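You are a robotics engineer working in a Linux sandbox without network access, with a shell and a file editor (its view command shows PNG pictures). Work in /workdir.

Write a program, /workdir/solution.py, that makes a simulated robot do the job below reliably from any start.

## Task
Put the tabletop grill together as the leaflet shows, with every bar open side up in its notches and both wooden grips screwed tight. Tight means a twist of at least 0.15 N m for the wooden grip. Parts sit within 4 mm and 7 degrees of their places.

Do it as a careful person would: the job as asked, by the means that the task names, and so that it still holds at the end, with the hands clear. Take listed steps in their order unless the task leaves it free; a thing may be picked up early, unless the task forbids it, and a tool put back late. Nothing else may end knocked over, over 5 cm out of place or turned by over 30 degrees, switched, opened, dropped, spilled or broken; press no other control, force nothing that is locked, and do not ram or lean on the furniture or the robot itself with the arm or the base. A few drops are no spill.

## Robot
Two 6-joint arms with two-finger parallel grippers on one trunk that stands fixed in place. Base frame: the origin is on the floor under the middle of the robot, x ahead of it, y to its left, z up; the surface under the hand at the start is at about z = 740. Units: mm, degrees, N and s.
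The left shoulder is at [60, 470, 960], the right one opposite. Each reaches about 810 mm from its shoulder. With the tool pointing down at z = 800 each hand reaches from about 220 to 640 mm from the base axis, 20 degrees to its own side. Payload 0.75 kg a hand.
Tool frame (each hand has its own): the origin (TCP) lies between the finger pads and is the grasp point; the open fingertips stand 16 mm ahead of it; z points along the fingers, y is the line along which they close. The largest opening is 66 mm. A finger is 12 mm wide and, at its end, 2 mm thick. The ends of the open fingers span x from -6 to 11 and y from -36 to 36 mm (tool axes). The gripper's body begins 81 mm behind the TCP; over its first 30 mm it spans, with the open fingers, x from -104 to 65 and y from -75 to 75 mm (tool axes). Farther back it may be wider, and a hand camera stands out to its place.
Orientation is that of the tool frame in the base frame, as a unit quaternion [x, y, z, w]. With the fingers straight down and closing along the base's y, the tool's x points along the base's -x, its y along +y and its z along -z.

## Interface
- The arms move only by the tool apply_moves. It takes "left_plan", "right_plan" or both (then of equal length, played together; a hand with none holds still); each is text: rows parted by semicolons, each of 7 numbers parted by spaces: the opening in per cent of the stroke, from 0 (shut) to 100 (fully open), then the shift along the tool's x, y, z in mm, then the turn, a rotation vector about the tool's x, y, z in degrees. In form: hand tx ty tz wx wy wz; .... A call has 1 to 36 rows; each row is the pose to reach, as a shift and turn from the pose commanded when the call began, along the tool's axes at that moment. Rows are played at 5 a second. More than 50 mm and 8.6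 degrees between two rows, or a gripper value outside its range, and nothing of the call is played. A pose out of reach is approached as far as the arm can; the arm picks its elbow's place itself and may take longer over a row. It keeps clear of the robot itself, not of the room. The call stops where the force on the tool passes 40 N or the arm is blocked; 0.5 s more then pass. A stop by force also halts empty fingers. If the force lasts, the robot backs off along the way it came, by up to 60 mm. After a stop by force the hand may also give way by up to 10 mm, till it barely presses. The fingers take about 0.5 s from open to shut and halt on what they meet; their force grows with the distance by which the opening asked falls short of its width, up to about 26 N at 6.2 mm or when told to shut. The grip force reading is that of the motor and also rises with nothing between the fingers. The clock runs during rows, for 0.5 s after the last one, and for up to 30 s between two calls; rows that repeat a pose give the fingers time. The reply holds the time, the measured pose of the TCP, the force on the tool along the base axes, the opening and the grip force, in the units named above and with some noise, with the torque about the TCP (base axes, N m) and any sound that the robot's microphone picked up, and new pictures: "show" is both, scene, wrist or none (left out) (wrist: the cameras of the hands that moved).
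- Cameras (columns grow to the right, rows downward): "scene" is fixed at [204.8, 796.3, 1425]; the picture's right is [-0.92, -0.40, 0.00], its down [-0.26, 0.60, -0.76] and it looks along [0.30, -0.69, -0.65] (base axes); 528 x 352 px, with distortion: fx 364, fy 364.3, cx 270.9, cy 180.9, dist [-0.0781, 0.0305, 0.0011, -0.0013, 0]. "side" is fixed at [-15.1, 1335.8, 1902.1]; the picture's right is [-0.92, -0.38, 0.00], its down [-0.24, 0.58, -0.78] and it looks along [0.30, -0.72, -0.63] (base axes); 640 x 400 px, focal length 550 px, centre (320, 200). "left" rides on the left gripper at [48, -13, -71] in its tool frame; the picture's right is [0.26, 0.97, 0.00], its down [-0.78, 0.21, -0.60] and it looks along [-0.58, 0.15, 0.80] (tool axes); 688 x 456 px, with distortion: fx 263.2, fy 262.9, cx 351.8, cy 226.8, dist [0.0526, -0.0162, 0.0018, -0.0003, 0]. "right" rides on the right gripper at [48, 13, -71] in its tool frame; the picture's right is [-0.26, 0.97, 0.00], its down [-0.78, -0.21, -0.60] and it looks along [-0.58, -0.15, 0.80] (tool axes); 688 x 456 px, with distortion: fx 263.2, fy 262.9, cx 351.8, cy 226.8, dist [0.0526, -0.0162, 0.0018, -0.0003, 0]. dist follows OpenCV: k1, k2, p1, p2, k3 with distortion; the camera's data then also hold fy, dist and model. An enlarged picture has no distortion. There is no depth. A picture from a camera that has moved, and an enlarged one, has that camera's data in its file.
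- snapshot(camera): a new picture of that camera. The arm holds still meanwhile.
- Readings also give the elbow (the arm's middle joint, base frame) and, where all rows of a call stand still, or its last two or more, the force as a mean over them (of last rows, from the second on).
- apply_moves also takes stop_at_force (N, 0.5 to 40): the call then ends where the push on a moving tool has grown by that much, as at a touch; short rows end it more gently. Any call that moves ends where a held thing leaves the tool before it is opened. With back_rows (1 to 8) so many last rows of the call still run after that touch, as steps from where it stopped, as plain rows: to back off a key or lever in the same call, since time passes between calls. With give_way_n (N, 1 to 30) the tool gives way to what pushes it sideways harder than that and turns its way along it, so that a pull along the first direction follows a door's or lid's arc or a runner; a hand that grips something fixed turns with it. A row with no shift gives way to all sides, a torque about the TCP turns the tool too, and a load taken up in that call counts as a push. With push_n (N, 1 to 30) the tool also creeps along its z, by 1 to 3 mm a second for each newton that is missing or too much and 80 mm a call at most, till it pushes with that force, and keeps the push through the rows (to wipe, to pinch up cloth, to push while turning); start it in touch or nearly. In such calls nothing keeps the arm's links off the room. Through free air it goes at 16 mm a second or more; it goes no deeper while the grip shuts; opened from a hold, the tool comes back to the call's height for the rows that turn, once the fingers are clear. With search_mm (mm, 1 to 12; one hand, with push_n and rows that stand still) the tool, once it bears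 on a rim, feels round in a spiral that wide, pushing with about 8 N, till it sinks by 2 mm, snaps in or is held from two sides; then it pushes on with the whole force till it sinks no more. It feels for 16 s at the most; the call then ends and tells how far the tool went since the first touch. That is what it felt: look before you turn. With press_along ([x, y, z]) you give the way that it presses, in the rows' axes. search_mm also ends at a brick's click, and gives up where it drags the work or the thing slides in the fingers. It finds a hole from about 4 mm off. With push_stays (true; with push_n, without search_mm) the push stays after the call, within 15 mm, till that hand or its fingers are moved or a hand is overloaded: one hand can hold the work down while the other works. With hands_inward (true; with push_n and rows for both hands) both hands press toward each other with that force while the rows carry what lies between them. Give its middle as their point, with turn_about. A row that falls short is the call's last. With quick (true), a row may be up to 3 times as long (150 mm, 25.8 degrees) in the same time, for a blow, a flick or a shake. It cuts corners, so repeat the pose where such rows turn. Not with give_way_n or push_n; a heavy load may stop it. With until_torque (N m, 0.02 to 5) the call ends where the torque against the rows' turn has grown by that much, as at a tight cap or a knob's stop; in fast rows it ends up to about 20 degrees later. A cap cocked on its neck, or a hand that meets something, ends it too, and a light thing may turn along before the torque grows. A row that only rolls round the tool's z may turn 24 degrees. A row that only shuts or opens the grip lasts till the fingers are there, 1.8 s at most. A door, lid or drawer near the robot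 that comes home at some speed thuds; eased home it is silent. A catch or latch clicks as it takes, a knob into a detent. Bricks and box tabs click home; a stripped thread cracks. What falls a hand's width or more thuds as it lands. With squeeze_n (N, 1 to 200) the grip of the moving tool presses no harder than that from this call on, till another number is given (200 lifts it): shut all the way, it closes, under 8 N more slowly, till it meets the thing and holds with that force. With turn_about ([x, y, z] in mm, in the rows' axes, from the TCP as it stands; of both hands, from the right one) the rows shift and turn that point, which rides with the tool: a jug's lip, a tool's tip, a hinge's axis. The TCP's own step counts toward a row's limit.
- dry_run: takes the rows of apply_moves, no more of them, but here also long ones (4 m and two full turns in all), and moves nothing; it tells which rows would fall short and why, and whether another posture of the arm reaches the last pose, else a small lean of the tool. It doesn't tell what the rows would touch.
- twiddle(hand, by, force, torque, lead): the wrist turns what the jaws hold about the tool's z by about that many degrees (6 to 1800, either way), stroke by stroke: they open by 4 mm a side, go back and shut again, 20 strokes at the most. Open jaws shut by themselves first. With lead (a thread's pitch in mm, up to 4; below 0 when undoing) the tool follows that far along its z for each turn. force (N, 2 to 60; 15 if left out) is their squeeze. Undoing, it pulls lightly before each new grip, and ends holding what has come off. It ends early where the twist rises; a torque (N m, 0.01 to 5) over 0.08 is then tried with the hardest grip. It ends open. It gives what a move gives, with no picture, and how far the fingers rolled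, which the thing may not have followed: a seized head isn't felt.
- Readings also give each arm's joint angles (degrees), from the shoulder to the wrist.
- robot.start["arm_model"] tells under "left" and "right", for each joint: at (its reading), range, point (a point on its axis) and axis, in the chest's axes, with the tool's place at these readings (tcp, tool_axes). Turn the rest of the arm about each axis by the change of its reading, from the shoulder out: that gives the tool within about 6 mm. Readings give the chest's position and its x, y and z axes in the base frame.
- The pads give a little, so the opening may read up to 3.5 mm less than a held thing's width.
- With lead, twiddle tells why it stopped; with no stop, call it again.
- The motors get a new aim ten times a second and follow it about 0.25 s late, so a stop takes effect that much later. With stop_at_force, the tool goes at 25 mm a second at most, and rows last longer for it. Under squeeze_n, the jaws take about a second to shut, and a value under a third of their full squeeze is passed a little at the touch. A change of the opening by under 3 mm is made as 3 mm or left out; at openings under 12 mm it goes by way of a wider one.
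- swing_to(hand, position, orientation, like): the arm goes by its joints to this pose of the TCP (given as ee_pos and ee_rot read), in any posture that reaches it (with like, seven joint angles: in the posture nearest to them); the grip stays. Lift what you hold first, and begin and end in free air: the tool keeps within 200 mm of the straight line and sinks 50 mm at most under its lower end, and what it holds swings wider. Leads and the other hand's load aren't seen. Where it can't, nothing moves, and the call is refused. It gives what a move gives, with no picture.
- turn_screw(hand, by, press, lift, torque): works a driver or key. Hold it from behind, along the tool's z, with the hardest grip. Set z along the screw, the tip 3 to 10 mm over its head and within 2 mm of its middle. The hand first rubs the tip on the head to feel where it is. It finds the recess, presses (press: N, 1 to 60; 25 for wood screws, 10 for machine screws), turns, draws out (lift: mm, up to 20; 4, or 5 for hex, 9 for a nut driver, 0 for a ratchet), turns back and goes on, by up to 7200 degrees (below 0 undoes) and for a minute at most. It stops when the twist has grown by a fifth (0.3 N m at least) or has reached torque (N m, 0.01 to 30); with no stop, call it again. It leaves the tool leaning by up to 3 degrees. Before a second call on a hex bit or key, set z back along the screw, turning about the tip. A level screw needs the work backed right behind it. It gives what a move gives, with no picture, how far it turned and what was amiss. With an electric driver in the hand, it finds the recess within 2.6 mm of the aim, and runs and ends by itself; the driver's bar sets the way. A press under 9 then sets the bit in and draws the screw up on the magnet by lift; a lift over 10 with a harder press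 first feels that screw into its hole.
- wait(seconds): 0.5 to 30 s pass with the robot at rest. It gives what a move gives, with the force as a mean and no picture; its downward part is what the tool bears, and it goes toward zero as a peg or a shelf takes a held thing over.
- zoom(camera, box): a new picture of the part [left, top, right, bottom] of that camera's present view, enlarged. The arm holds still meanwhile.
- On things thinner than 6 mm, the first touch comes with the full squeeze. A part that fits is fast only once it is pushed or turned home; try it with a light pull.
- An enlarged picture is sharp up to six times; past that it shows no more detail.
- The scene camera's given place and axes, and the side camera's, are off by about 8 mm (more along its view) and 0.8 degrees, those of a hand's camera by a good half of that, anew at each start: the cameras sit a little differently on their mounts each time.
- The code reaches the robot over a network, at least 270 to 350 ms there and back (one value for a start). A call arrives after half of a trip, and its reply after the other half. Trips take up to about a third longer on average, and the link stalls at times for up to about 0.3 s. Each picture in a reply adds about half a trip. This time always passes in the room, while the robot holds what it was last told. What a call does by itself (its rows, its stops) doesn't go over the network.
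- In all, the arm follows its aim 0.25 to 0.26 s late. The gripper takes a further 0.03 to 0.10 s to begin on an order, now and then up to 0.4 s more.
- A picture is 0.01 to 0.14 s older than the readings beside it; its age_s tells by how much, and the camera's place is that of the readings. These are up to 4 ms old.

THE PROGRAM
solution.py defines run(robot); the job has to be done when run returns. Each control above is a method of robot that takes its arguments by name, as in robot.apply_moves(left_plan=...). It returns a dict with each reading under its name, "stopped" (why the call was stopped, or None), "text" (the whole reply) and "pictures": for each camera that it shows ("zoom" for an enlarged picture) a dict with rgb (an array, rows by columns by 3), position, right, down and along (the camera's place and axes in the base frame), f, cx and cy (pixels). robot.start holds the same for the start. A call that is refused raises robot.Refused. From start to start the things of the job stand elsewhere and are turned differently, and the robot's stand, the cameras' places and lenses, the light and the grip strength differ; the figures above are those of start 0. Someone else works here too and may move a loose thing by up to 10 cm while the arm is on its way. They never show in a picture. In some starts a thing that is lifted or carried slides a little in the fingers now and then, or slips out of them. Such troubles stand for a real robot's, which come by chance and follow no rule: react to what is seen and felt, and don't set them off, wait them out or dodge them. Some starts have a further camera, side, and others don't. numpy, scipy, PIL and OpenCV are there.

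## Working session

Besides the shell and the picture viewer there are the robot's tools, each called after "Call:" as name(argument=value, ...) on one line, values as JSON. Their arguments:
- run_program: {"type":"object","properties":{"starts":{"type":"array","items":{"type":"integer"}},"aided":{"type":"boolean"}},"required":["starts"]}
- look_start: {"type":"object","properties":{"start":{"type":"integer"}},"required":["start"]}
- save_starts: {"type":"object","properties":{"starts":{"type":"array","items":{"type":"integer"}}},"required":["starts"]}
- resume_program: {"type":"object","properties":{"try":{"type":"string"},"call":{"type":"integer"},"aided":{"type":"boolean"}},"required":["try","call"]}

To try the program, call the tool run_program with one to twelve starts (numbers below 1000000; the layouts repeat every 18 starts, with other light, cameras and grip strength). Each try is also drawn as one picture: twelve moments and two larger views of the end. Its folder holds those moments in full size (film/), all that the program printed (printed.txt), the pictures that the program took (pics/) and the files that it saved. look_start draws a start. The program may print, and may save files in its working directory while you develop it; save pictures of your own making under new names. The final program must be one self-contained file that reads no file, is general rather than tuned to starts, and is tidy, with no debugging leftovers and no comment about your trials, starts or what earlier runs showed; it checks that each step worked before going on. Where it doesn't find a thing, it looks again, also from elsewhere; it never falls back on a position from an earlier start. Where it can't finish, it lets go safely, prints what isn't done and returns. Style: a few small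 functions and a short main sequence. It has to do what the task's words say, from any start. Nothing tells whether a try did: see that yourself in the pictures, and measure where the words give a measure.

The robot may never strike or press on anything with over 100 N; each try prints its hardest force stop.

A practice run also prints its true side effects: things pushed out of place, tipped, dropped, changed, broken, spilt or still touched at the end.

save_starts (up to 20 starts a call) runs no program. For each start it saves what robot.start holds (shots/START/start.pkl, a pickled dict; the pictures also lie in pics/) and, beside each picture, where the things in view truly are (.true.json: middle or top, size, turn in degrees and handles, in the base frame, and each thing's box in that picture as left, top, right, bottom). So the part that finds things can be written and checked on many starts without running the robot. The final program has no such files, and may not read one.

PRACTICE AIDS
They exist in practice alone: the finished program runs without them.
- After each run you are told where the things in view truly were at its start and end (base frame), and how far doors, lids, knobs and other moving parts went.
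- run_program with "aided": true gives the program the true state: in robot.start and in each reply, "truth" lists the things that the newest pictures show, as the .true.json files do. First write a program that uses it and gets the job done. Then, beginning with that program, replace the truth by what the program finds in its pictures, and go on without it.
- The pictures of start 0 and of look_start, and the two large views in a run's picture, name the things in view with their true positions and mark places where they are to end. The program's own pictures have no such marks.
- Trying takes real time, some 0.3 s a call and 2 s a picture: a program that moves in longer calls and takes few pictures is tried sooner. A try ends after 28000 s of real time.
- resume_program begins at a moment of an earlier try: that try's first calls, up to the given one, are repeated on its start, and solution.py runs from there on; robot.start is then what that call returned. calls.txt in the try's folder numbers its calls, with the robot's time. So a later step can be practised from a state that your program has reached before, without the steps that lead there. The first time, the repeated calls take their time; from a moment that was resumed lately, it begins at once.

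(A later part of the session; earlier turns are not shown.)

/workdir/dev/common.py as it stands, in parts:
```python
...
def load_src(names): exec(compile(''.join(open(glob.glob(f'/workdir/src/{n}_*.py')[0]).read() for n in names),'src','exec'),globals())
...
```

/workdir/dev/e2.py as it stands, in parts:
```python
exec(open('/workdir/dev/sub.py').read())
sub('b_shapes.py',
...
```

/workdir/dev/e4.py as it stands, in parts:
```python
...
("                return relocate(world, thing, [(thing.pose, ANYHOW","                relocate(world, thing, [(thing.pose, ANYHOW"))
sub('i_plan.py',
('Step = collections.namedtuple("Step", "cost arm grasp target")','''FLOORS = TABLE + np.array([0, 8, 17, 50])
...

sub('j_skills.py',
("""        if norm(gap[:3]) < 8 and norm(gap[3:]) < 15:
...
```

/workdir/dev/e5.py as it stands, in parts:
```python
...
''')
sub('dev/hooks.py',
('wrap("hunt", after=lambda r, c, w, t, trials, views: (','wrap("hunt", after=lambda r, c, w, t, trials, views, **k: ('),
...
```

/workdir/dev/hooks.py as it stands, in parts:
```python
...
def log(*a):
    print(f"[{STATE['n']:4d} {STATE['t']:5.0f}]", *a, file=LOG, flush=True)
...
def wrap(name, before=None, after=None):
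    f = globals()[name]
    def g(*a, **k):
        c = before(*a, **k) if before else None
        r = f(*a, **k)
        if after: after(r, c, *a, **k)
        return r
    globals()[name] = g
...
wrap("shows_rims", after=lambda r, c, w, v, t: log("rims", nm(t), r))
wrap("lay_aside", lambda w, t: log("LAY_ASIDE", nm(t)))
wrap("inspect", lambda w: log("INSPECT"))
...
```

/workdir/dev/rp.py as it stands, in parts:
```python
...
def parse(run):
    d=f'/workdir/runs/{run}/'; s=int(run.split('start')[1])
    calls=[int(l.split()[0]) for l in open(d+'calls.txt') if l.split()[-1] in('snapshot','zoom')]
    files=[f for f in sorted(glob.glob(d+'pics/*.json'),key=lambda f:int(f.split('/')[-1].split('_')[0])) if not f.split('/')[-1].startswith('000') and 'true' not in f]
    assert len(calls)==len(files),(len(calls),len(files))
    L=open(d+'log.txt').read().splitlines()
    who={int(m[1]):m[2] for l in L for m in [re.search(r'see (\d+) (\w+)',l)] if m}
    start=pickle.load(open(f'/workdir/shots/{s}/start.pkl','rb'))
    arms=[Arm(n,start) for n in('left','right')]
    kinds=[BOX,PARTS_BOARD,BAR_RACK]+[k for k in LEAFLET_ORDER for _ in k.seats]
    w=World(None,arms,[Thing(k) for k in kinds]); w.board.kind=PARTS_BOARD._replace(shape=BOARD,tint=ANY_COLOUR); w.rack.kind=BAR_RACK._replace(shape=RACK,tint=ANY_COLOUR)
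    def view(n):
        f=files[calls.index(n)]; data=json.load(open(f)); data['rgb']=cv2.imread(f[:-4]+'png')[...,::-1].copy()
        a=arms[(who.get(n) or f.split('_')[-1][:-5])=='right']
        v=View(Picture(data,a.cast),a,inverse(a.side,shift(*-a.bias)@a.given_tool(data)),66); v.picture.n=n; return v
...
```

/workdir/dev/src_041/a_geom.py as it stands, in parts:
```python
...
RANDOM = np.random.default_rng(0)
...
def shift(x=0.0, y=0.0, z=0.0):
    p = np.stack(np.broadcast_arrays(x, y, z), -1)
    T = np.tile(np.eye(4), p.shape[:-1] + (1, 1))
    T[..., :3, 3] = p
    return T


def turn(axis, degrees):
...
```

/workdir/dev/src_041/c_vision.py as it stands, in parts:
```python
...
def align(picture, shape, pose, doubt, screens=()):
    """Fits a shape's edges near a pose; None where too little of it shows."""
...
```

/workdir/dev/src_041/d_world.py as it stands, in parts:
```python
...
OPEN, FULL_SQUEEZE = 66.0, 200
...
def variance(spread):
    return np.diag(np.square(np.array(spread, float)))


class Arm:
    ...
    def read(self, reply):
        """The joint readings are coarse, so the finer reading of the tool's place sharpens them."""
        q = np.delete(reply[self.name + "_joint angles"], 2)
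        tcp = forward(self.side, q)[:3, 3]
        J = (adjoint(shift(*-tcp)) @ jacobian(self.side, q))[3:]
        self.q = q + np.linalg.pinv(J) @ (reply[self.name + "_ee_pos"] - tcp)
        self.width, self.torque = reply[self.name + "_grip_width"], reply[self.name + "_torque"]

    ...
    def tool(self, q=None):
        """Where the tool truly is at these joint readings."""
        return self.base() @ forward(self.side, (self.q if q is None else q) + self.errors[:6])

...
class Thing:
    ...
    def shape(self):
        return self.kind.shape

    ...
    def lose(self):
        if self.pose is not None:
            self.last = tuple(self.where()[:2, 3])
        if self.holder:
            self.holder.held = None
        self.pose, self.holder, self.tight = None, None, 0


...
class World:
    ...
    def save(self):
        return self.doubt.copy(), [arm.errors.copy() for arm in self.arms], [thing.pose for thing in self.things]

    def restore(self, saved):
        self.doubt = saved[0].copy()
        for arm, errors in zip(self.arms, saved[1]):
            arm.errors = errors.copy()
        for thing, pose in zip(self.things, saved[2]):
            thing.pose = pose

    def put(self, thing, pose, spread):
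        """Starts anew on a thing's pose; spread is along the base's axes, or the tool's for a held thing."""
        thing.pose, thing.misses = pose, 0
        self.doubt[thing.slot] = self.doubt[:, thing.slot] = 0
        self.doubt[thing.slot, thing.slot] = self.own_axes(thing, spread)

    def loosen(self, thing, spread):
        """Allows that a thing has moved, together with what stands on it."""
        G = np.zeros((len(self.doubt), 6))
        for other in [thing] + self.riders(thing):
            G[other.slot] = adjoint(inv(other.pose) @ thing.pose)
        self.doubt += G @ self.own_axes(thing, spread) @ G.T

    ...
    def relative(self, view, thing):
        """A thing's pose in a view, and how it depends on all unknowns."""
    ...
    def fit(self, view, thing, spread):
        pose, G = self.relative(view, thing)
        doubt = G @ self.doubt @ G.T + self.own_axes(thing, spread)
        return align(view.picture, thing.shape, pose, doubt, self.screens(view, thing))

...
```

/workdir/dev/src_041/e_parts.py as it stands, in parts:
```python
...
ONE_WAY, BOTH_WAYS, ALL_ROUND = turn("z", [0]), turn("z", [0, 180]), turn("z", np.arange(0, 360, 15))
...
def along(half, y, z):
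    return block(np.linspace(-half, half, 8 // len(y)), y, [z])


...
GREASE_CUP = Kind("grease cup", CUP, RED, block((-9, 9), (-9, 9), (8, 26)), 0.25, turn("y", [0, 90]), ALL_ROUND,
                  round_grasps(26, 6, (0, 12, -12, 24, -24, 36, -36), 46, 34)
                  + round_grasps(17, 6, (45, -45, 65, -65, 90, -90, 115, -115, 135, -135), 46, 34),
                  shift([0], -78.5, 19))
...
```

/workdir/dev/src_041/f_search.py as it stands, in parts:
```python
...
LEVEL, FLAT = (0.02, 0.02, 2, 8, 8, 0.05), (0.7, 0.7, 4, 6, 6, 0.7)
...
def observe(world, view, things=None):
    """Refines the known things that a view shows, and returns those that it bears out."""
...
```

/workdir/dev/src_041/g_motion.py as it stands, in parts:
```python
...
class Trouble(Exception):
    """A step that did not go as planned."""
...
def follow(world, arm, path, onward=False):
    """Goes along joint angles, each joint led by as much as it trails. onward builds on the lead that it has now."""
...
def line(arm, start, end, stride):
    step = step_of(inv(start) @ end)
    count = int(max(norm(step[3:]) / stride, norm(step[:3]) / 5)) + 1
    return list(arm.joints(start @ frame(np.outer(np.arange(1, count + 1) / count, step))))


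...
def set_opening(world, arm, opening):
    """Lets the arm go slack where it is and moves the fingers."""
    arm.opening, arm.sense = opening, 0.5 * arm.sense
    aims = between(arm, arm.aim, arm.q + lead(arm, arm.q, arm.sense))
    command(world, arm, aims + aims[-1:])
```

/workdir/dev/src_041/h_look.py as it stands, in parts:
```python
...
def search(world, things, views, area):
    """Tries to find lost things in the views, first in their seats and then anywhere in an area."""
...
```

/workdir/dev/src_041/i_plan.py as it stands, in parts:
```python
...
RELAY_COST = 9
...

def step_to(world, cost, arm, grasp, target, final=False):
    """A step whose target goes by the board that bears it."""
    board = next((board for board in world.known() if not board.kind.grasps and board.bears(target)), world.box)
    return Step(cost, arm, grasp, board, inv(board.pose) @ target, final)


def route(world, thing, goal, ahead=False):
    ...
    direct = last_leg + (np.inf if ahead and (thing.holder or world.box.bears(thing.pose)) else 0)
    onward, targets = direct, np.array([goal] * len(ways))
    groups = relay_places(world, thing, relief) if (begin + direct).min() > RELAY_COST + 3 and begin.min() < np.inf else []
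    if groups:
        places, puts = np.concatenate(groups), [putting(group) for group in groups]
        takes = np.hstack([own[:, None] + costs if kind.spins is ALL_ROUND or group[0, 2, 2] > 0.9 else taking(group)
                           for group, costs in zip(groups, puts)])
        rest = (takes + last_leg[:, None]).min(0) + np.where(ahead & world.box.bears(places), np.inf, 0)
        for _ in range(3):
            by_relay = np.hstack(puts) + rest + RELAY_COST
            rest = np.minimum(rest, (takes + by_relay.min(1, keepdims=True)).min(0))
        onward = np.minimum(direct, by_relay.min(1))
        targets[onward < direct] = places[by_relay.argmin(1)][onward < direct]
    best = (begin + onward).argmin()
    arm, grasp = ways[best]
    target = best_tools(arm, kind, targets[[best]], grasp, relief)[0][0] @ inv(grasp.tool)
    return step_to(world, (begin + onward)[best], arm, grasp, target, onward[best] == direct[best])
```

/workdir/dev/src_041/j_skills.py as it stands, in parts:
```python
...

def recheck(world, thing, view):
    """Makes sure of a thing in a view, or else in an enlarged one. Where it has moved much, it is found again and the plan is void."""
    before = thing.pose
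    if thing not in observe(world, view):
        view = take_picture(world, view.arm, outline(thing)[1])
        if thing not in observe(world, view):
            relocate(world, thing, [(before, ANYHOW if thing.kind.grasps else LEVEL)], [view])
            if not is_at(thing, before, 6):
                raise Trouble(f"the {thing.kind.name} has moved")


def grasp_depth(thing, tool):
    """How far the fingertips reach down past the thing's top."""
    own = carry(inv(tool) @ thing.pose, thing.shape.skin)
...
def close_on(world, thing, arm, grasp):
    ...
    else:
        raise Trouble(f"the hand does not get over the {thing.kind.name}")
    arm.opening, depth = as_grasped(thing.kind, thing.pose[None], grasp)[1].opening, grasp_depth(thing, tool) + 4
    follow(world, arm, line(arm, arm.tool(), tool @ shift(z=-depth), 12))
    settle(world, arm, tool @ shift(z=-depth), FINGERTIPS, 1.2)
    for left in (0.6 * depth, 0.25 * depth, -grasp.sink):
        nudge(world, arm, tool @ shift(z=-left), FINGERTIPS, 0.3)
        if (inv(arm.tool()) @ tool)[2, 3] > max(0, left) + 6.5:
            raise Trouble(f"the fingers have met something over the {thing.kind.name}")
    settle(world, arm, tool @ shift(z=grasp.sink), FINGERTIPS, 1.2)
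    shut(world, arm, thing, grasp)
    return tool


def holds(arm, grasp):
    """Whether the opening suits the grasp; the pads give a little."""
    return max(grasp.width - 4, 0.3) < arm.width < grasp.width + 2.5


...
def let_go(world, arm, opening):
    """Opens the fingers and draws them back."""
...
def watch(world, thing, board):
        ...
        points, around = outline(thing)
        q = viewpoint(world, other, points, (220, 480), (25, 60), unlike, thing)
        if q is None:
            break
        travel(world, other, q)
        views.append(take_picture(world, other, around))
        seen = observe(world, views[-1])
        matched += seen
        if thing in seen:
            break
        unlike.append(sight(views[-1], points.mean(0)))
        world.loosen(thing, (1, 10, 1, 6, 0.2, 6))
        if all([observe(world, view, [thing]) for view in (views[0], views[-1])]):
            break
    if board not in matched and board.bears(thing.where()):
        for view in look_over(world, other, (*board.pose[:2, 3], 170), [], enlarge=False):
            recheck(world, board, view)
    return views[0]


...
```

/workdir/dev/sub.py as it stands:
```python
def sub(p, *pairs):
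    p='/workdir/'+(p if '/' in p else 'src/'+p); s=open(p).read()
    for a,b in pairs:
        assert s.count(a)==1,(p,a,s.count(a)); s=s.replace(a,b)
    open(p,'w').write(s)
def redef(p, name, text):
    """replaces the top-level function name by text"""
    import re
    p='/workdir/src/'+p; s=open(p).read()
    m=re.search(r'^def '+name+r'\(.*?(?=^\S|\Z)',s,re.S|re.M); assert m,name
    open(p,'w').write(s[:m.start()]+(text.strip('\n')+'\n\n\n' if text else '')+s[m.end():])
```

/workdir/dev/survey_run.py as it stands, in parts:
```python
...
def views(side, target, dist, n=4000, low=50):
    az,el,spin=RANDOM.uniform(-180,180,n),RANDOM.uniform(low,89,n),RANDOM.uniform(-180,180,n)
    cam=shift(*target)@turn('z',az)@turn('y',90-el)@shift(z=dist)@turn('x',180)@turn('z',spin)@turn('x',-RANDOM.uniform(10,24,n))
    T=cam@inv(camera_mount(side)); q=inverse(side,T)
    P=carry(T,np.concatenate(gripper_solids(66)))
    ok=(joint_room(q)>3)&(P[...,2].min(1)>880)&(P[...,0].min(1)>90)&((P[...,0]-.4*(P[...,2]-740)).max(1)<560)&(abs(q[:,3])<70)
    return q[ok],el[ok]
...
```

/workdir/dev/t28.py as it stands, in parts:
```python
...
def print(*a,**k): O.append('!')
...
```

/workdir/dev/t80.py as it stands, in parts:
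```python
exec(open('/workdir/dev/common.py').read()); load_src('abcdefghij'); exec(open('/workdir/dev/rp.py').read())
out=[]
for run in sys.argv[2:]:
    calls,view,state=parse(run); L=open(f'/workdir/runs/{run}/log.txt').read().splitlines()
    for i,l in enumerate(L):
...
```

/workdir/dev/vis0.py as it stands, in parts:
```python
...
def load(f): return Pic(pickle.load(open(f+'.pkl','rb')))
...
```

```bash
cd /workdir; python3 - <<'EOF'
import glob,re,collections,pickle,numpy as np
W=collections.defaultdict(list)
for f in sorted(glob.glob('runs/03*/log.txt')+glob.glob('runs/04*/log.txt')):
    cur=None
    for l in open(f,errors='ignore'):
        m=re.search(r'\] pick ([a-z]+)',l)
        if m: cur=m[1]
        m=re.search(r'picked w ([\d.]+)',l)
        if m and float(m[1])<3.0: W[cur].append(float(m[1]))
        if 'TROUBLE' in l and ('shut to' in l or 'met something' in l): print(f[5:-8],l.strip()[:110])
for k,v in W.items(): print(k,sorted(collections.Counter(v).items()))
D=pickle.load(open('/tmp/a.pkl','rb'))+pickle.load(open('/tmp/b.pkl','rb'))
for run,n,nm,row in D:
    e=row[:,0]*(row[:,1]-.4)
    if np.r_[e[:8],e[13:]].max()>e[9:12].max(): print(run,n,nm,e.round())
EOF
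head -20 runs/042_start222/printed.txt
```

```text
030_start111 [ 520  1018] TROUBLE the fingers shut to 0.0 mm on the bearer
030_start111 [ 547  1083] TROUBLE the fingers shut to 0.0 mm on the bearer
030_start111 [ 889  1758] TROUBLE the fingers shut to 0.0 mm on the bearer
030_start112 [ 445   870] TROUBLE the fingers shut to 0.7 mm on the bar
030_start114 [ 716  1306] TROUBLE the fingers have met something over the bar
030_start114 [ 975  1756] TROUBLE the fingers shut to 0.0 mm on the wooden grip
030_start115 [ 497  1072] TROUBLE the fingers shut to 0.8 mm on the grease gutter
030_start115 [ 521  1132] TROUBLE the fingers shut to 0.0 mm on the grease gutter
030_start115 [ 561  1238] TROUBLE the fingers shut to 0.0 mm on the grease gutter
030_start117 [ 298   717] TROUBLE the fingers shut to 0.0 mm on the grease gutter
033_start135 [ 577  1277] TROUBLE the fingers shut to 0.0 mm on the bar
035_start147 [ 761  1420] TROUBLE the fingers shut to 0.0 mm on the wooden grip
035_start152 [ 223   532] TROUBLE the fingers shut to 26.0 mm on the grease cup
035_start154 [ 145   388] TROUBLE the fingers have met something over the wooden grip
035_start156 [ 885  1605] TROUBLE the fingers shut to 0.0 mm on the wooden grip
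035_start160 [ 137   392] TROUBLE the fingers shut to 0.0 mm on the wooden grip
036_start162 [ 319   686] TROUBLE the fingers shut to 0.0 mm on the grease gutter
036_start166 [ 805  1623] TROUBLE the fingers shut to 0.0 mm on the wooden grip
036_start169 [ 880  2308] TROUBLE the fingers have met something over the grease cup
039_start179 [  65  1414] TROUBLE the fingers shut to 2.6 mm on the bar
041_start206 [ 845  1792] TROUBLE the fingers shut to 0.0 mm on the wooden grip
gutter [(0.8, 1), (0.9, 7), (1.0, 28), (1.1, 21), (1.2, 9), (1.3, 1)]
bar [(0.0, 1), (0.5, 1), (0.6, 5), (0.7, 2), (0.8, 2), (0.9, 3), (1.1, 1), (1.2, 1), (1.4, 1), (1.5, 1), (1.9, 1), (2.1, 2), (2.2, 2)]
037_start178 382 bar [ 48.  57.  64.  69.  81.  85. 132.  93.  96. 100. 110.  96. 145.  66.
  54.  40.  25.  12.  -2. -17. -36.]
037_start194 405 bar [-80. -26. -10. -33. -18.   5.  27.  39.  47.  56.  71.  61.  56.  55.
  76.  51.  47.  46.  39.  35.  25.]
A step failed: the fingers shut to 0.0 mm on the bar
A step failed: the bar has moved
A step failed: the bar is not open side up
A step failed: the fingers cannot get at the bar
A step failed: the fingers cannot get at the bar
A step failed: the fingers cannot get at the bar
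A step failed: the fingers cannot get at the bar
A step failed: the fingers cannot get at the bar
A step failed: the fingers cannot get at the bar
A step failed: the fingers cannot get at the bar
A step failed: the fingers cannot get at the bar
A step failed: the fingers cannot get at the bar
A step failed: the fingers cannot get at the bar
A step failed: the fingers cannot get at the bar
A step failed: the fingers cannot get at the bar
A step failed: the fingers cannot get at the bar
A step failed: the fingers cannot get at the bar
A step failed: the fingers cannot get at the bar
A step failed: the fingers cannot get at the bar
A step failed: the fingers cannot get at the bar
```

```bash
cd /workdir; for r in 035_start147 035_start156 035_start160 036_start166 041_start206 036_start162 033_start135; do echo == $r; grep -av "    move\|  roll \|    held\|  hunt\|  text" runs/$r/log.txt | grep -a -B7 -A7 "TROUBLE the fingers shut" | grep -av nudge | cut -c1-170; done
```

```text
== 035_start147
[ 750  1396] route grip15 18.4 left [  0. -50.   0.  -5.   0. -31.] relay [ 397. -159.  748.] 1.0
[ 750  1396] route grip16 0.7 right [  0.  -0.   0.   4.   0. -37.] goal
[ 750  1396] pick grip16 c=[ 494.5 -283.5  773.8] yaw=160.2 tilt=0.5
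[ 753  1407]   see 753 right f275 firebox0:67/0.95/1.4 board1:134/1.00/0.6 grip16:84/0.86/0.8
[ 761  1420] TROUBLE the fingers shut to 0.0 mm on the wooden grip
[ 761  1420] FIND grip16 (np.float64(494.7695858703317), np.float64(-284.45682443599134))
[ 764  1424]   see 764 right f451 firebox0:155/0.93/1.0 board1:308/0.81/0.7
[ 764  1424] VERIFY grip16 [ 563.21 -342.96  761.45] 0.0
[ 767  1433]   see 767 right f621 board1:95/0.93/0.8
[ 770  1439]   see 770 right f681 board1:44/0.98/0.2
[ 770  1439] verified True c=[ 544.8 -325.3  762.1] yaw=134.9 tilt=89.9
[ 770  1439] route grip15 18.3 left [  0. -40.   0.  -4.   0. -30.] relay [393. -98. 757.] 1.0
== 035_start156
[ 885  1605] TROUBLE the fingers shut to 0.0 mm on the wooden grip
[ 885  1605] FIND grip16 (np.float64(267.1428725736433), np.float64(-68.61543471221346))
[ 888  1609]   see 888 right f430 firebox0:526/0.75/0.8 board1:134/0.97/1.1 pan3:57/0.52/0.0 gutter5:33/0.94/0.1 bearer6:52/0.68/0.1 bar9:160/0.92/0.2 bar10:137/0.94/0.4 
[ 888  1609] VERIFY grip16 [265.56 -69.11 740.  ] 1.0
[ 893  1625]   see 893 right f944 firebox0:115/0.83/0.4 board1:89/0.81/0.6
[ 896  1631]   see 896 right f603 firebox0:64/0.76/0.3 board1:59/0.78/0.1
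[ 896  1631] verified True c=[264.5 -70.1 766.1] yaw=-12.7 tilt=0.1
[ 896  1631] route grip15 11.7 right [  0.  -0.   0.   4.   0. -37.] relay [324. -40. 757.] 1.0
== 035_start160
[ 137   392] TROUBLE the fingers shut to 0.0 mm on the wooden grip
[ 137   392] FIND grip16 (np.float64(540.8113143372815), np.float64(-530.6687723554552))
[ 140   396]   see 140 right f427 board1:118/0.96/0.7 cup4:156/0.86/0.5 gutter5:62/0.74/0.1
[ 140   396] VERIFY grip16 [ 454.41 -520.77  753.47] 0.0
[ 143   403]   see 143 right f581 
[ 146   409]   see 146 right f633 pan3:26/1.00/0.4
[ 146   409] verified True c=[ 430.5 -516.6  753.6] yaw=154.8 tilt=89.9
[ 146   409] route grip16 25.5 right [  0.  90.   0.   7.   0. -37.] relay [271. -30. 753.] -0.0
== 036_start166
[ 794  1602] PUT grip15 c=[279.8 171.1 784.6] yaw=-52.8 tilt=0.7 seat0 [-0.3  -0.62  0.   -0.18  0.12  0.53]
[ 794  1602] route grip16 0.9 right [  0.  -0.   0.   4.   0. -37.] goal
[ 794  1602] pick grip16 c=[305.  -95.6 765.8] yaw=118.3 tilt=0.1
[ 797  1610]   see 797 right f275 firebox0:269/0.75/0.7 board1:148/0.69/1.9 pan3:56/0.79/0.0 cup4:124/0.79/0.1 gutter5:197/0.88/0.2 bearer6:43/0.86/0.1 bearer7:85/0.74/0.
[ 805  1623] TROUBLE the fingers shut to 0.0 mm on the wooden grip
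[ 808  1631] FIND grip16 (np.float64(304.73788772859143), np.float64(-95.53708819307708))
[ 811  1636]   see 811 right f373 firebox0:448/0.83/0.3 board1:213/0.86/0.5 pan3:151/0.71/0.2 cup4:108/0.77/0.0 gutter5:276/0.80/0.3 bearer6:123/0.78/0.0 bearer7:121/0.76
[ 811  1636] VERIFY grip16 [ 273.84 -156.97  740.06] 1.0
[ 814  1645]   see 814 right f612 board1:40/0.87/0.8
[ 817  1651]   see 817 right f733 firebox0:91/0.78/0.7 board1:64/0.89/0.7
[ 817  1651] verified True c=[ 274.2 -156.9  765.7] yaw=18.7 tilt=0.2
[ 817  1651] route grip16 3.0 right [  0.  -0.   0.   4.   0. -37.] goal
== 041_start206
[ 845  1792] TROUBLE the fingers shut to 0.0 mm on the wooden grip
[ 848  1799] FIND grip16 (np.float64(307.6362340170891), np.float64(-266.4336212760557))
[ 851  1804]   see 851 right f414 firebox0!:126/0.28/1.7 board1:217/1.00/0.8
[ 851  1804] VERIFY grip16 [ 404.9  -324.93  761.37] -0.0
[ 854  1811]   see 854 right f637 board1:122/0.96/0.8
[ 857  1817]   see 857 right f597 board1:47/0.98/0.1
[ 857  1817] verified True c=[ 384.7 -309.7  762.1] yaw=-44.0 tilt=90.1
[ 857  1817] route grip16 16.1 right [  0.  50.   0.   6.   0. -32.] relay [ 314. -146.  748.] 1.0
== 036_start162
[ 308   670]   see 308 right f275 firebox0:144/0.84/0.1 board1:58/1.00/0.5 gutter5:355/0.74/0.9 bearer6:189/0.90/0.8 bearer7:159/0.87/0.3
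[ 319   686] TROUBLE the fingers shut to 0.0 mm on the grease gutter
[ 322   698] FIND gutter5 (np.float64(508.5220019626051), np.float64(-237.60071249686945))
[ 325   702]   see 325 right f477 firebox0:168/0.82/1.2 board1:197/0.99/1.2 bearer6:253/0.88/0.5 bearer7:253/0.92/0.3 grip16:96/0.80/0.1
[ 325   702] VERIFY gutter5 [ 451.76 -285.88  747.84] 1.0
[ 328   710]   see 328 right f488 board1:185/0.92/0.7 bearer6:245/0.93/0.2 bearer7:199/0.91/0.1 grip16:30/0.73/0.1
[ 331   717]   see 331 right f618 board1:165/1.00/0.6 bearer6:175/0.87/0.6 bearer7:138/0.90/0.3
[ 331   717] verified True c=[ 451.2 -285.7  756.7] yaw=174.0 tilt=0.2
[ 331   717] route gutter5 3.5 right [  0. -16.   0.  40.  10.  -7.] goal
== 033_start135
[ 564  1241] pick bar14 c=[500.7 461.4 748.7] yaw=11.7 tilt=88.9
[ 567  1262]   see 567 left f275 rack2:37/1.00/0.3 bar14:343/0.76/0.7
[ 577  1277] TROUBLE the fingers shut to 0.0 mm on the bar
[ 577  1277] FIND bar14 (np.float64(499.15224081154685), np.float64(468.4783765844391))
[ 580  1283]   see 580 left f404 rack2:113/1.00/0.7
[ 580  1283] VERIFY bar14 [501.78 454.09 743.05] 0.49
[ 583  1292]   see 583 left f498 rack2:266/0.92/0.8
[ 586  1298]   see 586 left f568 rack2:99/0.74/0.3
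[ 586  1298] verified True c=[501.6 460.  747.2] yaw=-171.1 tilt=60.0
[ 586  1298] route bar14 14.1 left [  0.  -0.   0.   0.  -7. -10.] goal
```

```bash
cd /workdir; grep -av "  roll \|    held\|  hunt" runs/035_start156/log.txt | grep -a -B22 -A3 "TROUBLE the fingers shut" | cut -c1-200
```

```text
[ 861  1557] INSPECT
[ 862  1562]     move left 6 err [0.99 0.95 2.51] 0.32 dq [-0.16  0.11 -0.69  0.04  0.45 -0.21] F [-1.4, 0.3, -5.6] w 65.8
[ 864  1564]   see 864 left f446 firebox0:574/0.77/0.4 board1:96/0.51/0.4 rack2!:92/0.02/0.0 pan3:225/0.74/0.1 cup4:52/1.00/0.2 gutter5:231/0.88/0.1 bearer6:140/0.74/0.2 bearer7:131/0.82/0.2 bar8:388/
[ 865  1568]     move right 5 err [ 1.6  -0.83  0.39] 0.32 dq [-0.24  0.03 -0.16  0.05  0.25 -0.5 ] F [1.2, 2.3, 5.2] w 66.1
[ 867  1570]   see 867 right f413 firebox0:375/0.82/0.7 rack2!:116/0.25/0.2 pan3:131/0.81/0.2 gutter5:211/0.92/0.1 bearer6:69/0.81/0.1 bearer7:103/0.78/0.1 bar8:482/0.98/0.1 bar9:372/0.90/0.4 bar10:38
[ 867  1570] route grip15 12.9 right [  0.  -0.   0.   4.   0. -37.] relay [320. -26. 757.] 1.0
[ 867  1570] route grip16 2.1 left [  0.  -0.   0.   4.   0. -37.] goal
[ 867  1570] pick grip16 c=[267.3 -68.4 766.3] yaw=62.5 tilt=0.1
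[ 868  1580]     move right 12 err [-0.43 -1.39  2.35] 0.66 dq [ 0.22 -0.14 -0.3  -0.69  0.32  0.1 ] F [-1.3, 0.6, -7.6] w 66.1
[ 869  1583]     move left 10 err [ 1.25 -0.03  4.04] 0.30 dq [-0.11 -0.13 -0.53 -0.03  0.51  0.16] F [-3.5, 11.7, 2.0] w 65.8
[ 871  1585]   see 871 left f275 firebox0:193/0.76/0.8 board1:226/0.72/0.7 pan3:77/0.81/0.1 bar14:100/0.80/0.1 grip15:84/0.89/0.2 grip16!:84/0.48/0.4
[ 873  1587]   see 873 left f575 firebox0:113/0.63/0.3 board1:44/0.88/0.0 grip16:84/0.64/0.2
[ 874  1590]     move left 6 err [0.58 0.14 1.5 ] 0.51 dq [-0.03 -0.63  0.94 -0.07 -0.81 -0.13] F [1.1, -2.8, 4.0] w 37.7
[ 875  1591]     nudge left moved [-0.36  0.24 -8.18] err [0.2  0.51 0.12] max 0.6 elbow 45 F [-6.3, 18.0, 2.8]
[ 876  1592]     nudge left moved [-0.8  -0.72 -6.12] err [-0.62 -0.35 -0.05] max 0.8 elbow 46 F [0.8, -3.2, 3.3]
[ 877  1593]     nudge left moved [ 0.01  1.6  -6.94] err [-0.6   1.39 -2.74] max 1.5 elbow 46 F [-3.8, 14.6, 1.3]
[ 878  1594]     nudge left moved [ 0.78 -0.59 -2.89] err [ 0.35  0.75 -5.64] max 0.8 elbow 46 F [2.7, -7.6, 1.6]
[ 879  1595]     nudge left moved [-0.61 -0.57 -0.11] err [ 0.4   0.4  -5.72] max 0.6 elbow 46 F [0.0, -0.7, 0.4]
[ 880  1597]     nudge left moved [-2.83 -0.59  0.34] err [-0.3   0.51 -5.1 ] max 0.8 elbow 47 F [-1.2, 5.1, 0.3]
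[ 881  1598]     nudge left moved [ 3.65 -3.31 14.32] err [ 0.91 -4.06  8.94] max 4.2 elbow 47 F [3.3, -9.7, -3.6]
[ 884  1603]     move left 6 err [0.72 0.39 0.2 ] 0.23 dq [-0.14 -0.17  0.29  0.19 -0.23 -0.09] F [1.4, 0.1, -6.1] w 38.0
[ 885  1605]     move left 3 err [-0.11 -0.67  0.2 ] 0.21 dq [ 0.01  0.45 -0.9   0.08  0.63 -0.07] F [1.4, 0.1, -5.6] w 66.1
[ 885  1605] TROUBLE the fingers shut to 0.0 mm on the wooden grip
[ 885  1605] FIND grip16 (np.float64(267.1428725736433), np.float64(-68.61543471221346))
[ 886  1608]     move right 6 err [ 1.97 -0.32  2.39] 0.90 dq [ 0.35  0.03 -0.77 -0.85  0.14  1.01] F [1.5, -1.8, 4.8] w 66.1
[ 888  1609]   see 888 right f430 firebox0:526/0.75/0.8 board1:134/0.97/1.1 pan3:57/0.52/0.0 gutter5:33/0.94/0.1 bearer6:52/0.68/0.1 bar9:160/0.92/0.2 bar10:137/0.94/0.4 bar14:289/0.84/0.5
```

```bash
cd /workdir; python3 - <<'EOF'
import glob,re,collections,numpy as np
R=[]
for f in sorted(glob.glob('runs/03[3567]*/log.txt')+glob.glob('runs/041*/log.txt')):
    L=open(f,errors='ignore').read().splitlines()
    edge=next((float(l.split()[-1]) for l in L if '] edge ' in l),None)
    if edge is None: continue
    o=[]
    for l in L:
        m=re.search(r'PUT (grip|cup)\d+ c=\[(.*?)\] yaw=\S+ tilt=(\S+)(.*)',l)
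        if m and 'seat' not in m[4]:
            c=[float(v) for v in m[2].split()]; o.append(f"{m[1][0]}{c[0]-edge:.0f}/{c[1]:.0f}/{c[2]:.0f}{'L' if float(m[3])>45 else ''}"); R.append(c[0]-edge)
    print(f[5:-8],int(f[:-8].split('start')[1])%18,round(edge),*o)
print(np.percentile(R,[5,10,25,50,75]))
EOF
```

```text
033_start126 0 293 g115/33/815 g122/493/765 g69/-223/774
033_start128 2 241 g39/-4/766 g243/-316/773
033_start129 3 346 g112/22/815 g65/-218/774
033_start130 4 189 g65/-46/766 g301/-351/774 g243/-303/762L g292/-288/774
033_start132 6 189 g63/-56/766
033_start133 7 187 g335/-95/754L g206/-263/774 c86/-94/758
033_start135 9 194 g57/-9/765
033_start139 13 193 g76/-0/765 g233/-46/803L g80/-250/765
033_start140 14 234 g50/137/766
033_start141 15 246 g44/-9/765 g198/-386/775 g202/-267/773
035_start145 1 186 g67/-10/765
035_start147 3 345 g105/16/815 g85/299/765 g220/-288/762L g150/-283/774 g58/-283/773
035_start149 5 189 g285/82/766 c288/15/757
035_start151 7 186 g55/-61/767 g283/-68/754L g76/-244/776 c92/-99/758
035_start152 8 243 g46/26/766 g75/-234/774
035_start154 10 344 g106/59/815 g110/299/765 g111/61/803L g73/-249/773 g40/-89/784 g166/417/773
035_start155 11 193 g66/10/766
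035_start156 12 226 g42/-69/766 c158/-94/757
035_start160 16 195 g64/5/766 g73/-55/754L g210/-321/774 g55/-42/766
035_start161 17 235 g242/311/766 g258/-241/762L g148/-228/774 c271/32/757
036_start162 0 293 g134/45/815 g123/454/767 g140/-222/773
036_start165 3 346 g99/26/815 g43/300/766 g59/-151/773 g72/-234/762L g61/-155/774 g169/386/773
036_start166 4 189 g71/-28/765 g117/-96/766
036_start167 5 192 g276/75/765 c266/1/758
036_start168 6 190 g48/-65/767
036_start169 7 188 g63/-66/766 c110/-91/758
036_start171 9 195 g57/-2/765
036_start172 10 344 g106/56/815 g121/301/765 g75/-232/774
036_start174 12 188 g73/-52/765 c103/-95/757
036_start176 14 235 g45/-136/766 c278/21/757
037_start163 1 186 g74/-15/766
037_start164 2 240 g47/-12/765 g205/-315/774
037_start170 8 242 g39/-4/766 g114/-67/773L g76/-258/774
037_start173 11 193 g60/4/766
037_start175 13 194 g62/2/766 g230/-26/804L g81/-215/766
037_start177 15 243 g41/-7/766 g44/-189/766
037_start178 16 194 g59/-12/766 g218/-322/774
037_start179 17 237 g241/334/765 g169/-237/763L g313/-6/753L g75/-166/774 c255/41/757
037_start183 3 345 g92/17/815 g38/394/766 g59/-155/774 g99/-232/761L g54/-165/773
037_start187 7 188 g328/-57/754L g343/-232/775 c301/-37/757
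037_start190 10 343 g102/63/815 g66/-251/762L g124/-307/773
037_start194 14 236 g78/-193/766 c45/134/757
041_start195 15 243 g42/5/766 g90/-376/774
041_start197 17 236 g42/-35/784 g252/326/765 g193/-220/763L g166/-26/773L g130/-220/774 c263/47/757 c58/-36/776
041_start199 1 187 g71/2/766
041_start200 2 240 g42/13/766 g51/-117/766
041_start203 5 191 g277/70/766 c262/-17/757 g52/-22/784 g110/408/754L g185/-115/773
041_start206 8 245 g45/6/766 g101/-68/774L g64/-267/774 g71/-144/774
[ 42.07252714  45.07900185  61.57506189  91.97768817 195.29109147]
```

```bash
cd /workdir; cat dev/sub.py; python3 - <<'EOF'
exec(open('/workdir/dev/sub.py').read())
sub('j_skills.py',
('''def recheck(world, thing, view):''','''def slide(world, view, thing):
    """How far a long part has slid along its length. Its edges match all the same, but much better further along."""
    if not thing.kind.grasps or thing.kind.spins is ALL_ROUND:
        return 0
    xs, pose, screens = np.arange(-100, 101, 10), world.relative(view, thing)[0], world.screens(view, thing)
    fits = [align(view.picture, thing.shape, pose @ shift(x), variance((0.5, 0.5, 1, 2, 2, 1)), screens) for x in xs]
    evidence = np.array([fit.count * (fit.quality - 0.4) if fit else 0 for fit in fits])
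    return xs[evidence.argmax()] if evidence.max() > 1.4 * max(10, *evidence[abs(xs) <= 10]) else 0


def recheck(world, thing, view):'''),
('''                raise Trouble(f"the {thing.kind.name} has moved")
''','''                raise Trouble(f"the {thing.kind.name} has moved")
    if slide(world, view, thing):
        thing.lose()
        raise Trouble(f"the {thing.kind.name} has slid along")
'''),
('''            raise Trouble(f"the fingers have met something over the {thing.kind.name}")
''','''            back_off(world, arm, thing, arm.opening, f"the fingers have met something over the {thing.kind.name}")
'''),
('''        if thing in seen:
            break
''','''        if thing in seen:
            if x := slide(world, views[-1], thing):
                world.put(thing, thing.pose @ shift(x), (0.7, 4, 0.7, 6, 0.4, 3))
                observe(world, views[-1], [thing])
            break
'''))
redef('j_skills.py','shut','''def back_off(world, arm, thing, opening, reason):
    """Gives up a grasp. The thing may have moved."""
    let_go(world, arm, opening)
    if thing.kind.grasps:
        thing.lose()
    else:
        world.loosen(thing, LEVEL)
    raise Trouble(reason)


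def shut(world, arm, thing, grasp):
    """Fingers that shut on nothing may be inside a channel, so they come out before they open."""
    arm.squeeze = 15 if thing.kind is GREASE_CUP else FULL_SQUEEZE
    set_opening(world, arm, 0)
    width = arm.width
    if width < 0.3:
        follow(world, arm, line(arm, arm.tool(), arm.tool() @ shift(z=-14), 6))
    if not holds(arm, grasp):
        back_off(world, arm, thing, max(grasp.opening, min(OPEN, width + 8)), f"the fingers shut to {width} mm on the {thing.kind.name}")
''')
sub('i_plan.py',
('''        for _ in range(3):
            by_relay = np.hstack(puts) + rest + RELAY_COST
''','''        for _ in range(3):
            by_relay = np.hstack(puts) + rest + relay_costs(world, kind, places)
'''),
('''def step_to(''','''def relay_costs(world, kind, places):
    """A round part that falls near the table's edge may roll off."""
    return RELAY_COST + (kind.spins is ALL_ROUND) * np.maximum(0, world.table[:, 0].min() + 130 - places[:, 0, 3]) / 30


def step_to('''))
EOF
diff -r dev/src_041 src | head -120
```

```text
def sub(p, *pairs):
    p='/workdir/'+(p if '/' in p else 'src/'+p); s=open(p).read()
    for a,b in pairs:
        assert s.count(a)==1,(p,a,s.count(a)); s=s.replace(a,b)
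    open(p,'w').write(s)
def redef(p, name, text):
    """replaces the top-level function name by text"""
    import re
    p='/workdir/src/'+p; s=open(p).read()
    m=re.search(r'^def '+name+r'\(.*?(?=^\S|\Z)',s,re.S|re.M); assert m,name
    open(p,'w').write(s[:m.start()]+(text.strip('\n')+'\n\n\n' if text else '')+s[m.end():])
diff -r dev/src_041/i_plan.py src/i_plan.py
107a108,112
> def relay_costs(world, kind, places):
>     """A round part that falls near the table's edge may roll off."""
>     return RELAY_COST + (kind.spins is ALL_ROUND) * np.maximum(0, world.table[:, 0].min() + 130 - places[:, 0, 3]) / 30
> 
> 
142c147
<             by_relay = np.hstack(puts) + rest + RELAY_COST
---
>             by_relay = np.hstack(puts) + rest + relay_costs(world, kind, places)
diff -r dev/src_041/j_skills.py src/j_skills.py
6a7,16
> def slide(world, view, thing):
>     """How far a long part has slid along its length. Its edges match all the same, but much better further along."""
>     if not thing.kind.grasps or thing.kind.spins is ALL_ROUND:
>         return 0
>     xs, pose, screens = np.arange(-100, 101, 10), world.relative(view, thing)[0], world.screens(view, thing)
>     fits = [align(view.picture, thing.shape, pose @ shift(x), variance((0.5, 0.5, 1, 2, 2, 1)), screens) for x in xs]
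>     evidence = np.array([fit.count * (fit.quality - 0.4) if fit else 0 for fit in fits])
>     return xs[evidence.argmax()] if evidence.max() > 1.4 * max(10, *evidence[abs(xs) <= 10]) else 0
> 
> 
15a26,28
>     if slide(world, view, thing):
>         thing.lose()
>         raise Trouble(f"the {thing.kind.name} has slid along")
52c65
<             raise Trouble(f"the fingers have met something over the {thing.kind.name}")
---
>             back_off(world, arm, thing, arm.opening, f"the fingers have met something over the {thing.kind.name}")
62a76,85
> def back_off(world, arm, thing, opening, reason):
>     """Gives up a grasp. The thing may have moved."""
>     let_go(world, arm, opening)
>     if thing.kind.grasps:
>         thing.lose()
>     else:
>         world.loosen(thing, LEVEL)
>     raise Trouble(reason)
> 
> 
63a87
>     """Fingers that shut on nothing may be inside a channel, so they come out before they open."""
66a91,92
>     if width < 0.3:
>         follow(world, arm, line(arm, arm.tool(), arm.tool() @ shift(z=-14), 6))
68,73c94
<         let_go(world, arm, max(grasp.opening, min(OPEN, width + 8)))
<         if thing.kind.grasps:
<             thing.lose()
<         else:
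<             world.loosen(thing, LEVEL)
<         raise Trouble(f"the fingers shut to {width} mm on the {thing.kind.name}")
---
>         back_off(world, arm, thing, max(grasp.opening, min(OPEN, width + 8)), f"the fingers shut to {width} mm on the {thing.kind.name}")
139a161,163
>             if x := slide(world, views[-1], thing):
>                 world.put(thing, thing.pose @ shift(x), (0.7, 4, 0.7, 6, 0.4, 3))
>                 observe(world, views[-1], [thing])
```

```bash
cd /workdir; cat > dev/t81.py <<'EOF'
exec(open('/workdir/dev/common.py').read()); load_src('abcdefghij'); exec(open('/workdir/dev/rp.py').read())
for run in sys.argv[1:]:
    calls,view,state=parse(run); L=open(f'/workdir/runs/{run}/log.txt').read().splitlines(); own=None
    for i,l in enumerate(L):
        if '] lower ' in l: own=None; n0=int(l[1:5])
        m=re.search(r'see (\d+) (\w+)',l)
        h=i+1<len(L) and re.search(r'held ([a-z]+)(\d+) .*?c=\[(.*?)\] yaw=(\S+) tilt=(\S+)',L[i+1])
        if not(m and h): continue
        if own is None: own=(int(m[1]),m[2]); continue
        if m[2]==own[1] or h[1] in('grip','cup') or float(h[5])>10 or h[1]+h[2]+':' not in l: continue
        if h[1]=='bar' and RANDOM.random()<0.4: continue
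        w=state(n0); t=w.things[int(h[2])]; vo,v=view(own[0]),view(int(m[1])); vo.arm.q=vo.q; vo.arm.width={'bar':16,'pan':6}.get(h[1],3)
        w.put(t,shift(*map(float,h[3].split()))@turn('z',float(h[4]))@shift(*-t.shape.middle),(3,3,2,4,4,4))
        observe(w,v); ok=t in observe(w,v); s=w.save(); res=[]; t0=time.time()
        for x in (0,-60,-30,30,60):
            w.restore(s); w.put(t,t.pose@shift(x),(.5,3,.5,3,1,3)); seen=t in observe(w,v,[t]); res.append(f'{x}:{slide(w,v,t) if seen else "-"}')
        print(run[4:],m[1],h[1],ok,*res,f'{(time.time()-t0)/5:.1f}s',flush=True)
EOF
python3 dev/t81.py 037_start163 037_start164 037_start170 037_start173 037_start175 037_start177 > /tmp/a.txt 2>&1 &
python3 dev/t81.py 037_start178 037_start179 037_start183 037_start187 037_start190 037_start194 > /tmp/b.txt 2>&1; wait; head -50 /tmp/a.txt; echo; cat /tmp/a.txt /tmp/b.txt | wc -l;  cat /tmp/a.txt /tmp/b.txt | grep -v " 0:0 "; cat /tmp/a.txt /tmp/b.txt | grep -c "60:0"
```

```text
start163 105 pan True 0:0 -60:- -30:- 30:-30 60:- 0.7s
start163 188 gutter True 0:0 -60:- -30:30 30:0 60:-60 1.6s
start163 225 gutter True 0:0 -60:- -30:30 30:- 60:- 1.0s
start163 269 bearer True 0:0 -60:60 -30:30 30:-30 60:-60 2.2s
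start163 310 bearer True 0:0 -60:70 -30:40 30:-20 60:-50 2.0s
start163 462 bar True 0:0 -60:60 -30:0 30:0 60:- 2.0s
start163 497 bar True 0:0 -60:- -30:- 30:-30 60:-60 1.5s
start163 569 bar True 0:0 -60:60 -30:0 30:0 60:-60 2.5s
start163 601 bar True 0:0 -60:60 -30:0 30:0 60:-60 2.3s
start163 640 bar True 0:0 -60:- -30:30 30:0 60:-60 2.0s
start164 173 pan True 0:0 -60:60 -30:30 30:-40 60:-70 2.3s
start164 253 gutter True 0:0 -60:60 -30:30 30:0 60:-60 1.6s
start164 307 bearer True 0:0 -60:60 -30:30 30:-30 60:-60 2.5s
start164 341 bearer True 0:0 -60:60 -30:30 30:-30 60:-70 2.3s
start164 384 bar True 0:0 -60:60 -30:0 30:0 60:-60 2.2s
start164 415 bar True 0:0 -60:- -30:30 30:0 60:-60 2.3s
start164 472 bar True 0:0 -60:50 -30:0 30:0 60:-60 2.2s
start164 501 bar True 0:0 -60:60 -30:30 30:-30 60:- 2.1s
start164 567 bar True 0:0 -60:60 -30:0 30:-20 60:- 1.2s
start164 601 bar True 0:0 -60:- -30:30 30:-20 60:- 1.5s
start170 197 pan True 0:0 -60:60 -30:30 30:-30 60:-60 2.4s
start170 275 gutter True 0:0 -60:60 -30:0 30:-30 60:-60 2.2s
start170 322 bearer True 0:0 -60:60 -30:30 30:-30 60:-60 2.0s
start170 358 bearer True 0:0 -60:60 -30:20 30:-30 60:-60 2.4s
start170 475 bar True 0:0 -60:- -30:0 30:- 60:- 1.3s
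start170 510 bar True 0:0 -60:60 -30:0 30:-30 60:- 2.2s
start170 538 bar True 0:0 -60:60 -30:30 30:-30 60:- 1.7s
start170 570 bar True 0:0 -60:- -30:0 30:-30 60:- 1.5s
start173 104 pan True 0:0 -60:70 -30:30 30:-40 60:-50 2.2s
start173 186 gutter True 0:0 -60:60 -30:0 30:0 60:-60 1.3s
start173 224 bearer True 0:0 -60:60 -30:30 30:-30 60:-60 1.9s
start173 257 bearer True 0:0 -60:70 -30:40 30:-30 60:-60 1.7s
start173 298 bar True 0:0 -60:- -30:0 30:-20 60:-60 2.0s
start173 399 bar True 0:0 -60:60 -30:30 30:0 60:- 1.9s
start173 504 bar True 0:0 -60:- -30:0 30:0 60:- 1.7s
start175 184 pan True 0:0 -60:- -30:20 30:-40 60:- 1.3s
start175 265 gutter True 0:0 -60:60 -30:0 30:0 60:-60 2.3s
start175 308 bearer True 0:0 -60:60 -30:30 30:-30 60:-60 2.1s
start175 344 bearer True 0:0 -60:60 -30:30 30:-30 60:-60 1.6s
start175 423 bar True 0:0 -60:60 -30:30 30:-30 60:- 1.7s
start175 490 bar True 0:0 -60:60 -30:0 30:-30 60:- 2.1s
start175 524 bar True 0:0 -60:- -30:- 30:- 60:- 0.8s
start175 592 bar True 0:0 -60:- -30:0 30:- 60:- 0.8s
start175 692 bar True 0:0 -60:- -30:- 30:0 60:- 0.7s
start177 176 pan True 0:0 -60:60 -30:40 30:-30 60:-60 2.5s
start177 253 gutter True 0:0 -60:60 -30:30 30:0 60:-60 2.0s
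start177 291 bearer True 0:0 -60:70 -30:40 30:-30 60:-50 1.9s
start177 332 bearer True 0:0 -60:60 -30:30 30:-40 60:-70 1.9s
start177 412 bar True 0:0 -60:60 -30:30 30:0 60:-60 1.9s
start177 443 bar True 0:0 -60:60 -30:30 30:0 60:- 0.9s

105
2
```

```bash
cd /workdir; cmp solution.py dev/solution_042.py && echo "solution.py = tidy 042"; grep -c "def slide" src/j_skills.py; python3 - <<'EOF'
s=open('/workdir/dev/t81.py').read()
a=s.index("        for x in (0,-60"); b=s.index("        print(run[4:]")
s=s[:a]+'''        pose,scr=w.relative(v,t)[0],w.screens(v,t); xs=np.arange(-100,101,10)
        e=np.array([f.count*(f.quality-.4) if f else 0 for f in [align(v.picture,t.shape,pose@shift(x),variance((.5,.5,1,2,2,1)),scr) for x in xs]])
        c=e[abs(xs)<=10].max(); res=[f'{e.max()/c:.2f}',f'{c/max(1,e[6:9].max(),e[12:15].max()):.2f}',f'{c/max(1,e[6:8].max(),e[13:15].max()):.2f}']
'''+s[b:]
open('/workdir/dev/t82.py','w').write(s)
EOF
python3 dev/t82.py 037_start163 037_start164 037_start170 037_start173 037_start175 037_start177 > /tmp/a.txt 2>&1 &
python3 dev/t82.py 037_start178 037_start179 037_start183 037_start187 037_start190 037_start194 > /tmp/b.txt 2>&1; wait; cat /tmp/a.txt /tmp/b.txt | awk '{print $5}' | sort -n | tail -5 | tr '\n' ' '; echo; for k in bar gutter bearer pan; do echo $k; cat /tmp/a.txt /tmp/b.txt | awk -v k=$k '$3==k{print $7}' | sort -n | head -25 | tr '\n' ' '; echo; done
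```

```text
solution.py = tidy 042
1
1.00 1.00 1.00 1.00 1.00 
bar
1.24 1.24 1.33 1.35 1.36 1.38 1.39 1.40 1.41 1.42 1.43 1.45 1.45 1.46 1.47 1.47 1.49 1.49 1.50 1.50 1.51 1.54 1.54 1.55 1.56 
gutter
1.15 1.17 1.40 1.41 1.42 1.46 1.47 1.47 1.52 1.58 1.59 1.75 1.78 2.06 
bearer
1.25 1.65 1.68 1.69 1.72 1.73 1.80 1.81 1.86 1.87 1.88 1.96 1.97 2.04 2.11 2.11 2.12 2.12 2.16 2.22 2.25 2.30 2.36 2.41 
pan
1.69 1.92 2.11 2.20 2.35 2.46 2.51 2.75 3.00 3.24 4.03 4.11 
```

```bash
cd /workdir; python3 - <<'EOF'
exec(open('/workdir/dev/sub.py').read())
sub('j_skills.py',('> 1.4 * max(10,','> 1.25 * max(10,'),
('''        back_off(world, arm, thing, max(grasp.opening, min(OPEN, width + 8)), f"the fingers shut to {width} mm on the {thing.kind.name}")
''','''        opening = max(grasp.opening, min(OPEN, width + 8))
        back_off(world, arm, thing, opening, f"the fingers shut to {width} mm on the {thing.kind.name}")
'''))
sub('dev/hooks.py',('wrap("lay_aside"','wrap("slide", after=lambda r, c, w, v, t: r and log("SLID", nm(t), r))\nwrap("lay_aside"'))
EOF
rm -rf dev/src_045; cp -r src dev/src_045; dev/mk.sh dev/hooks.py; python3 -c "import solution"; rm -f log.txt; awk '{ if (length($0)>135) print FILENAME": "FNR": "length($0) }' src/*.py
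```

```text
2305 solution.py
src/e_parts.py: 30: 137
src/k_drag.py: 5: 136
```

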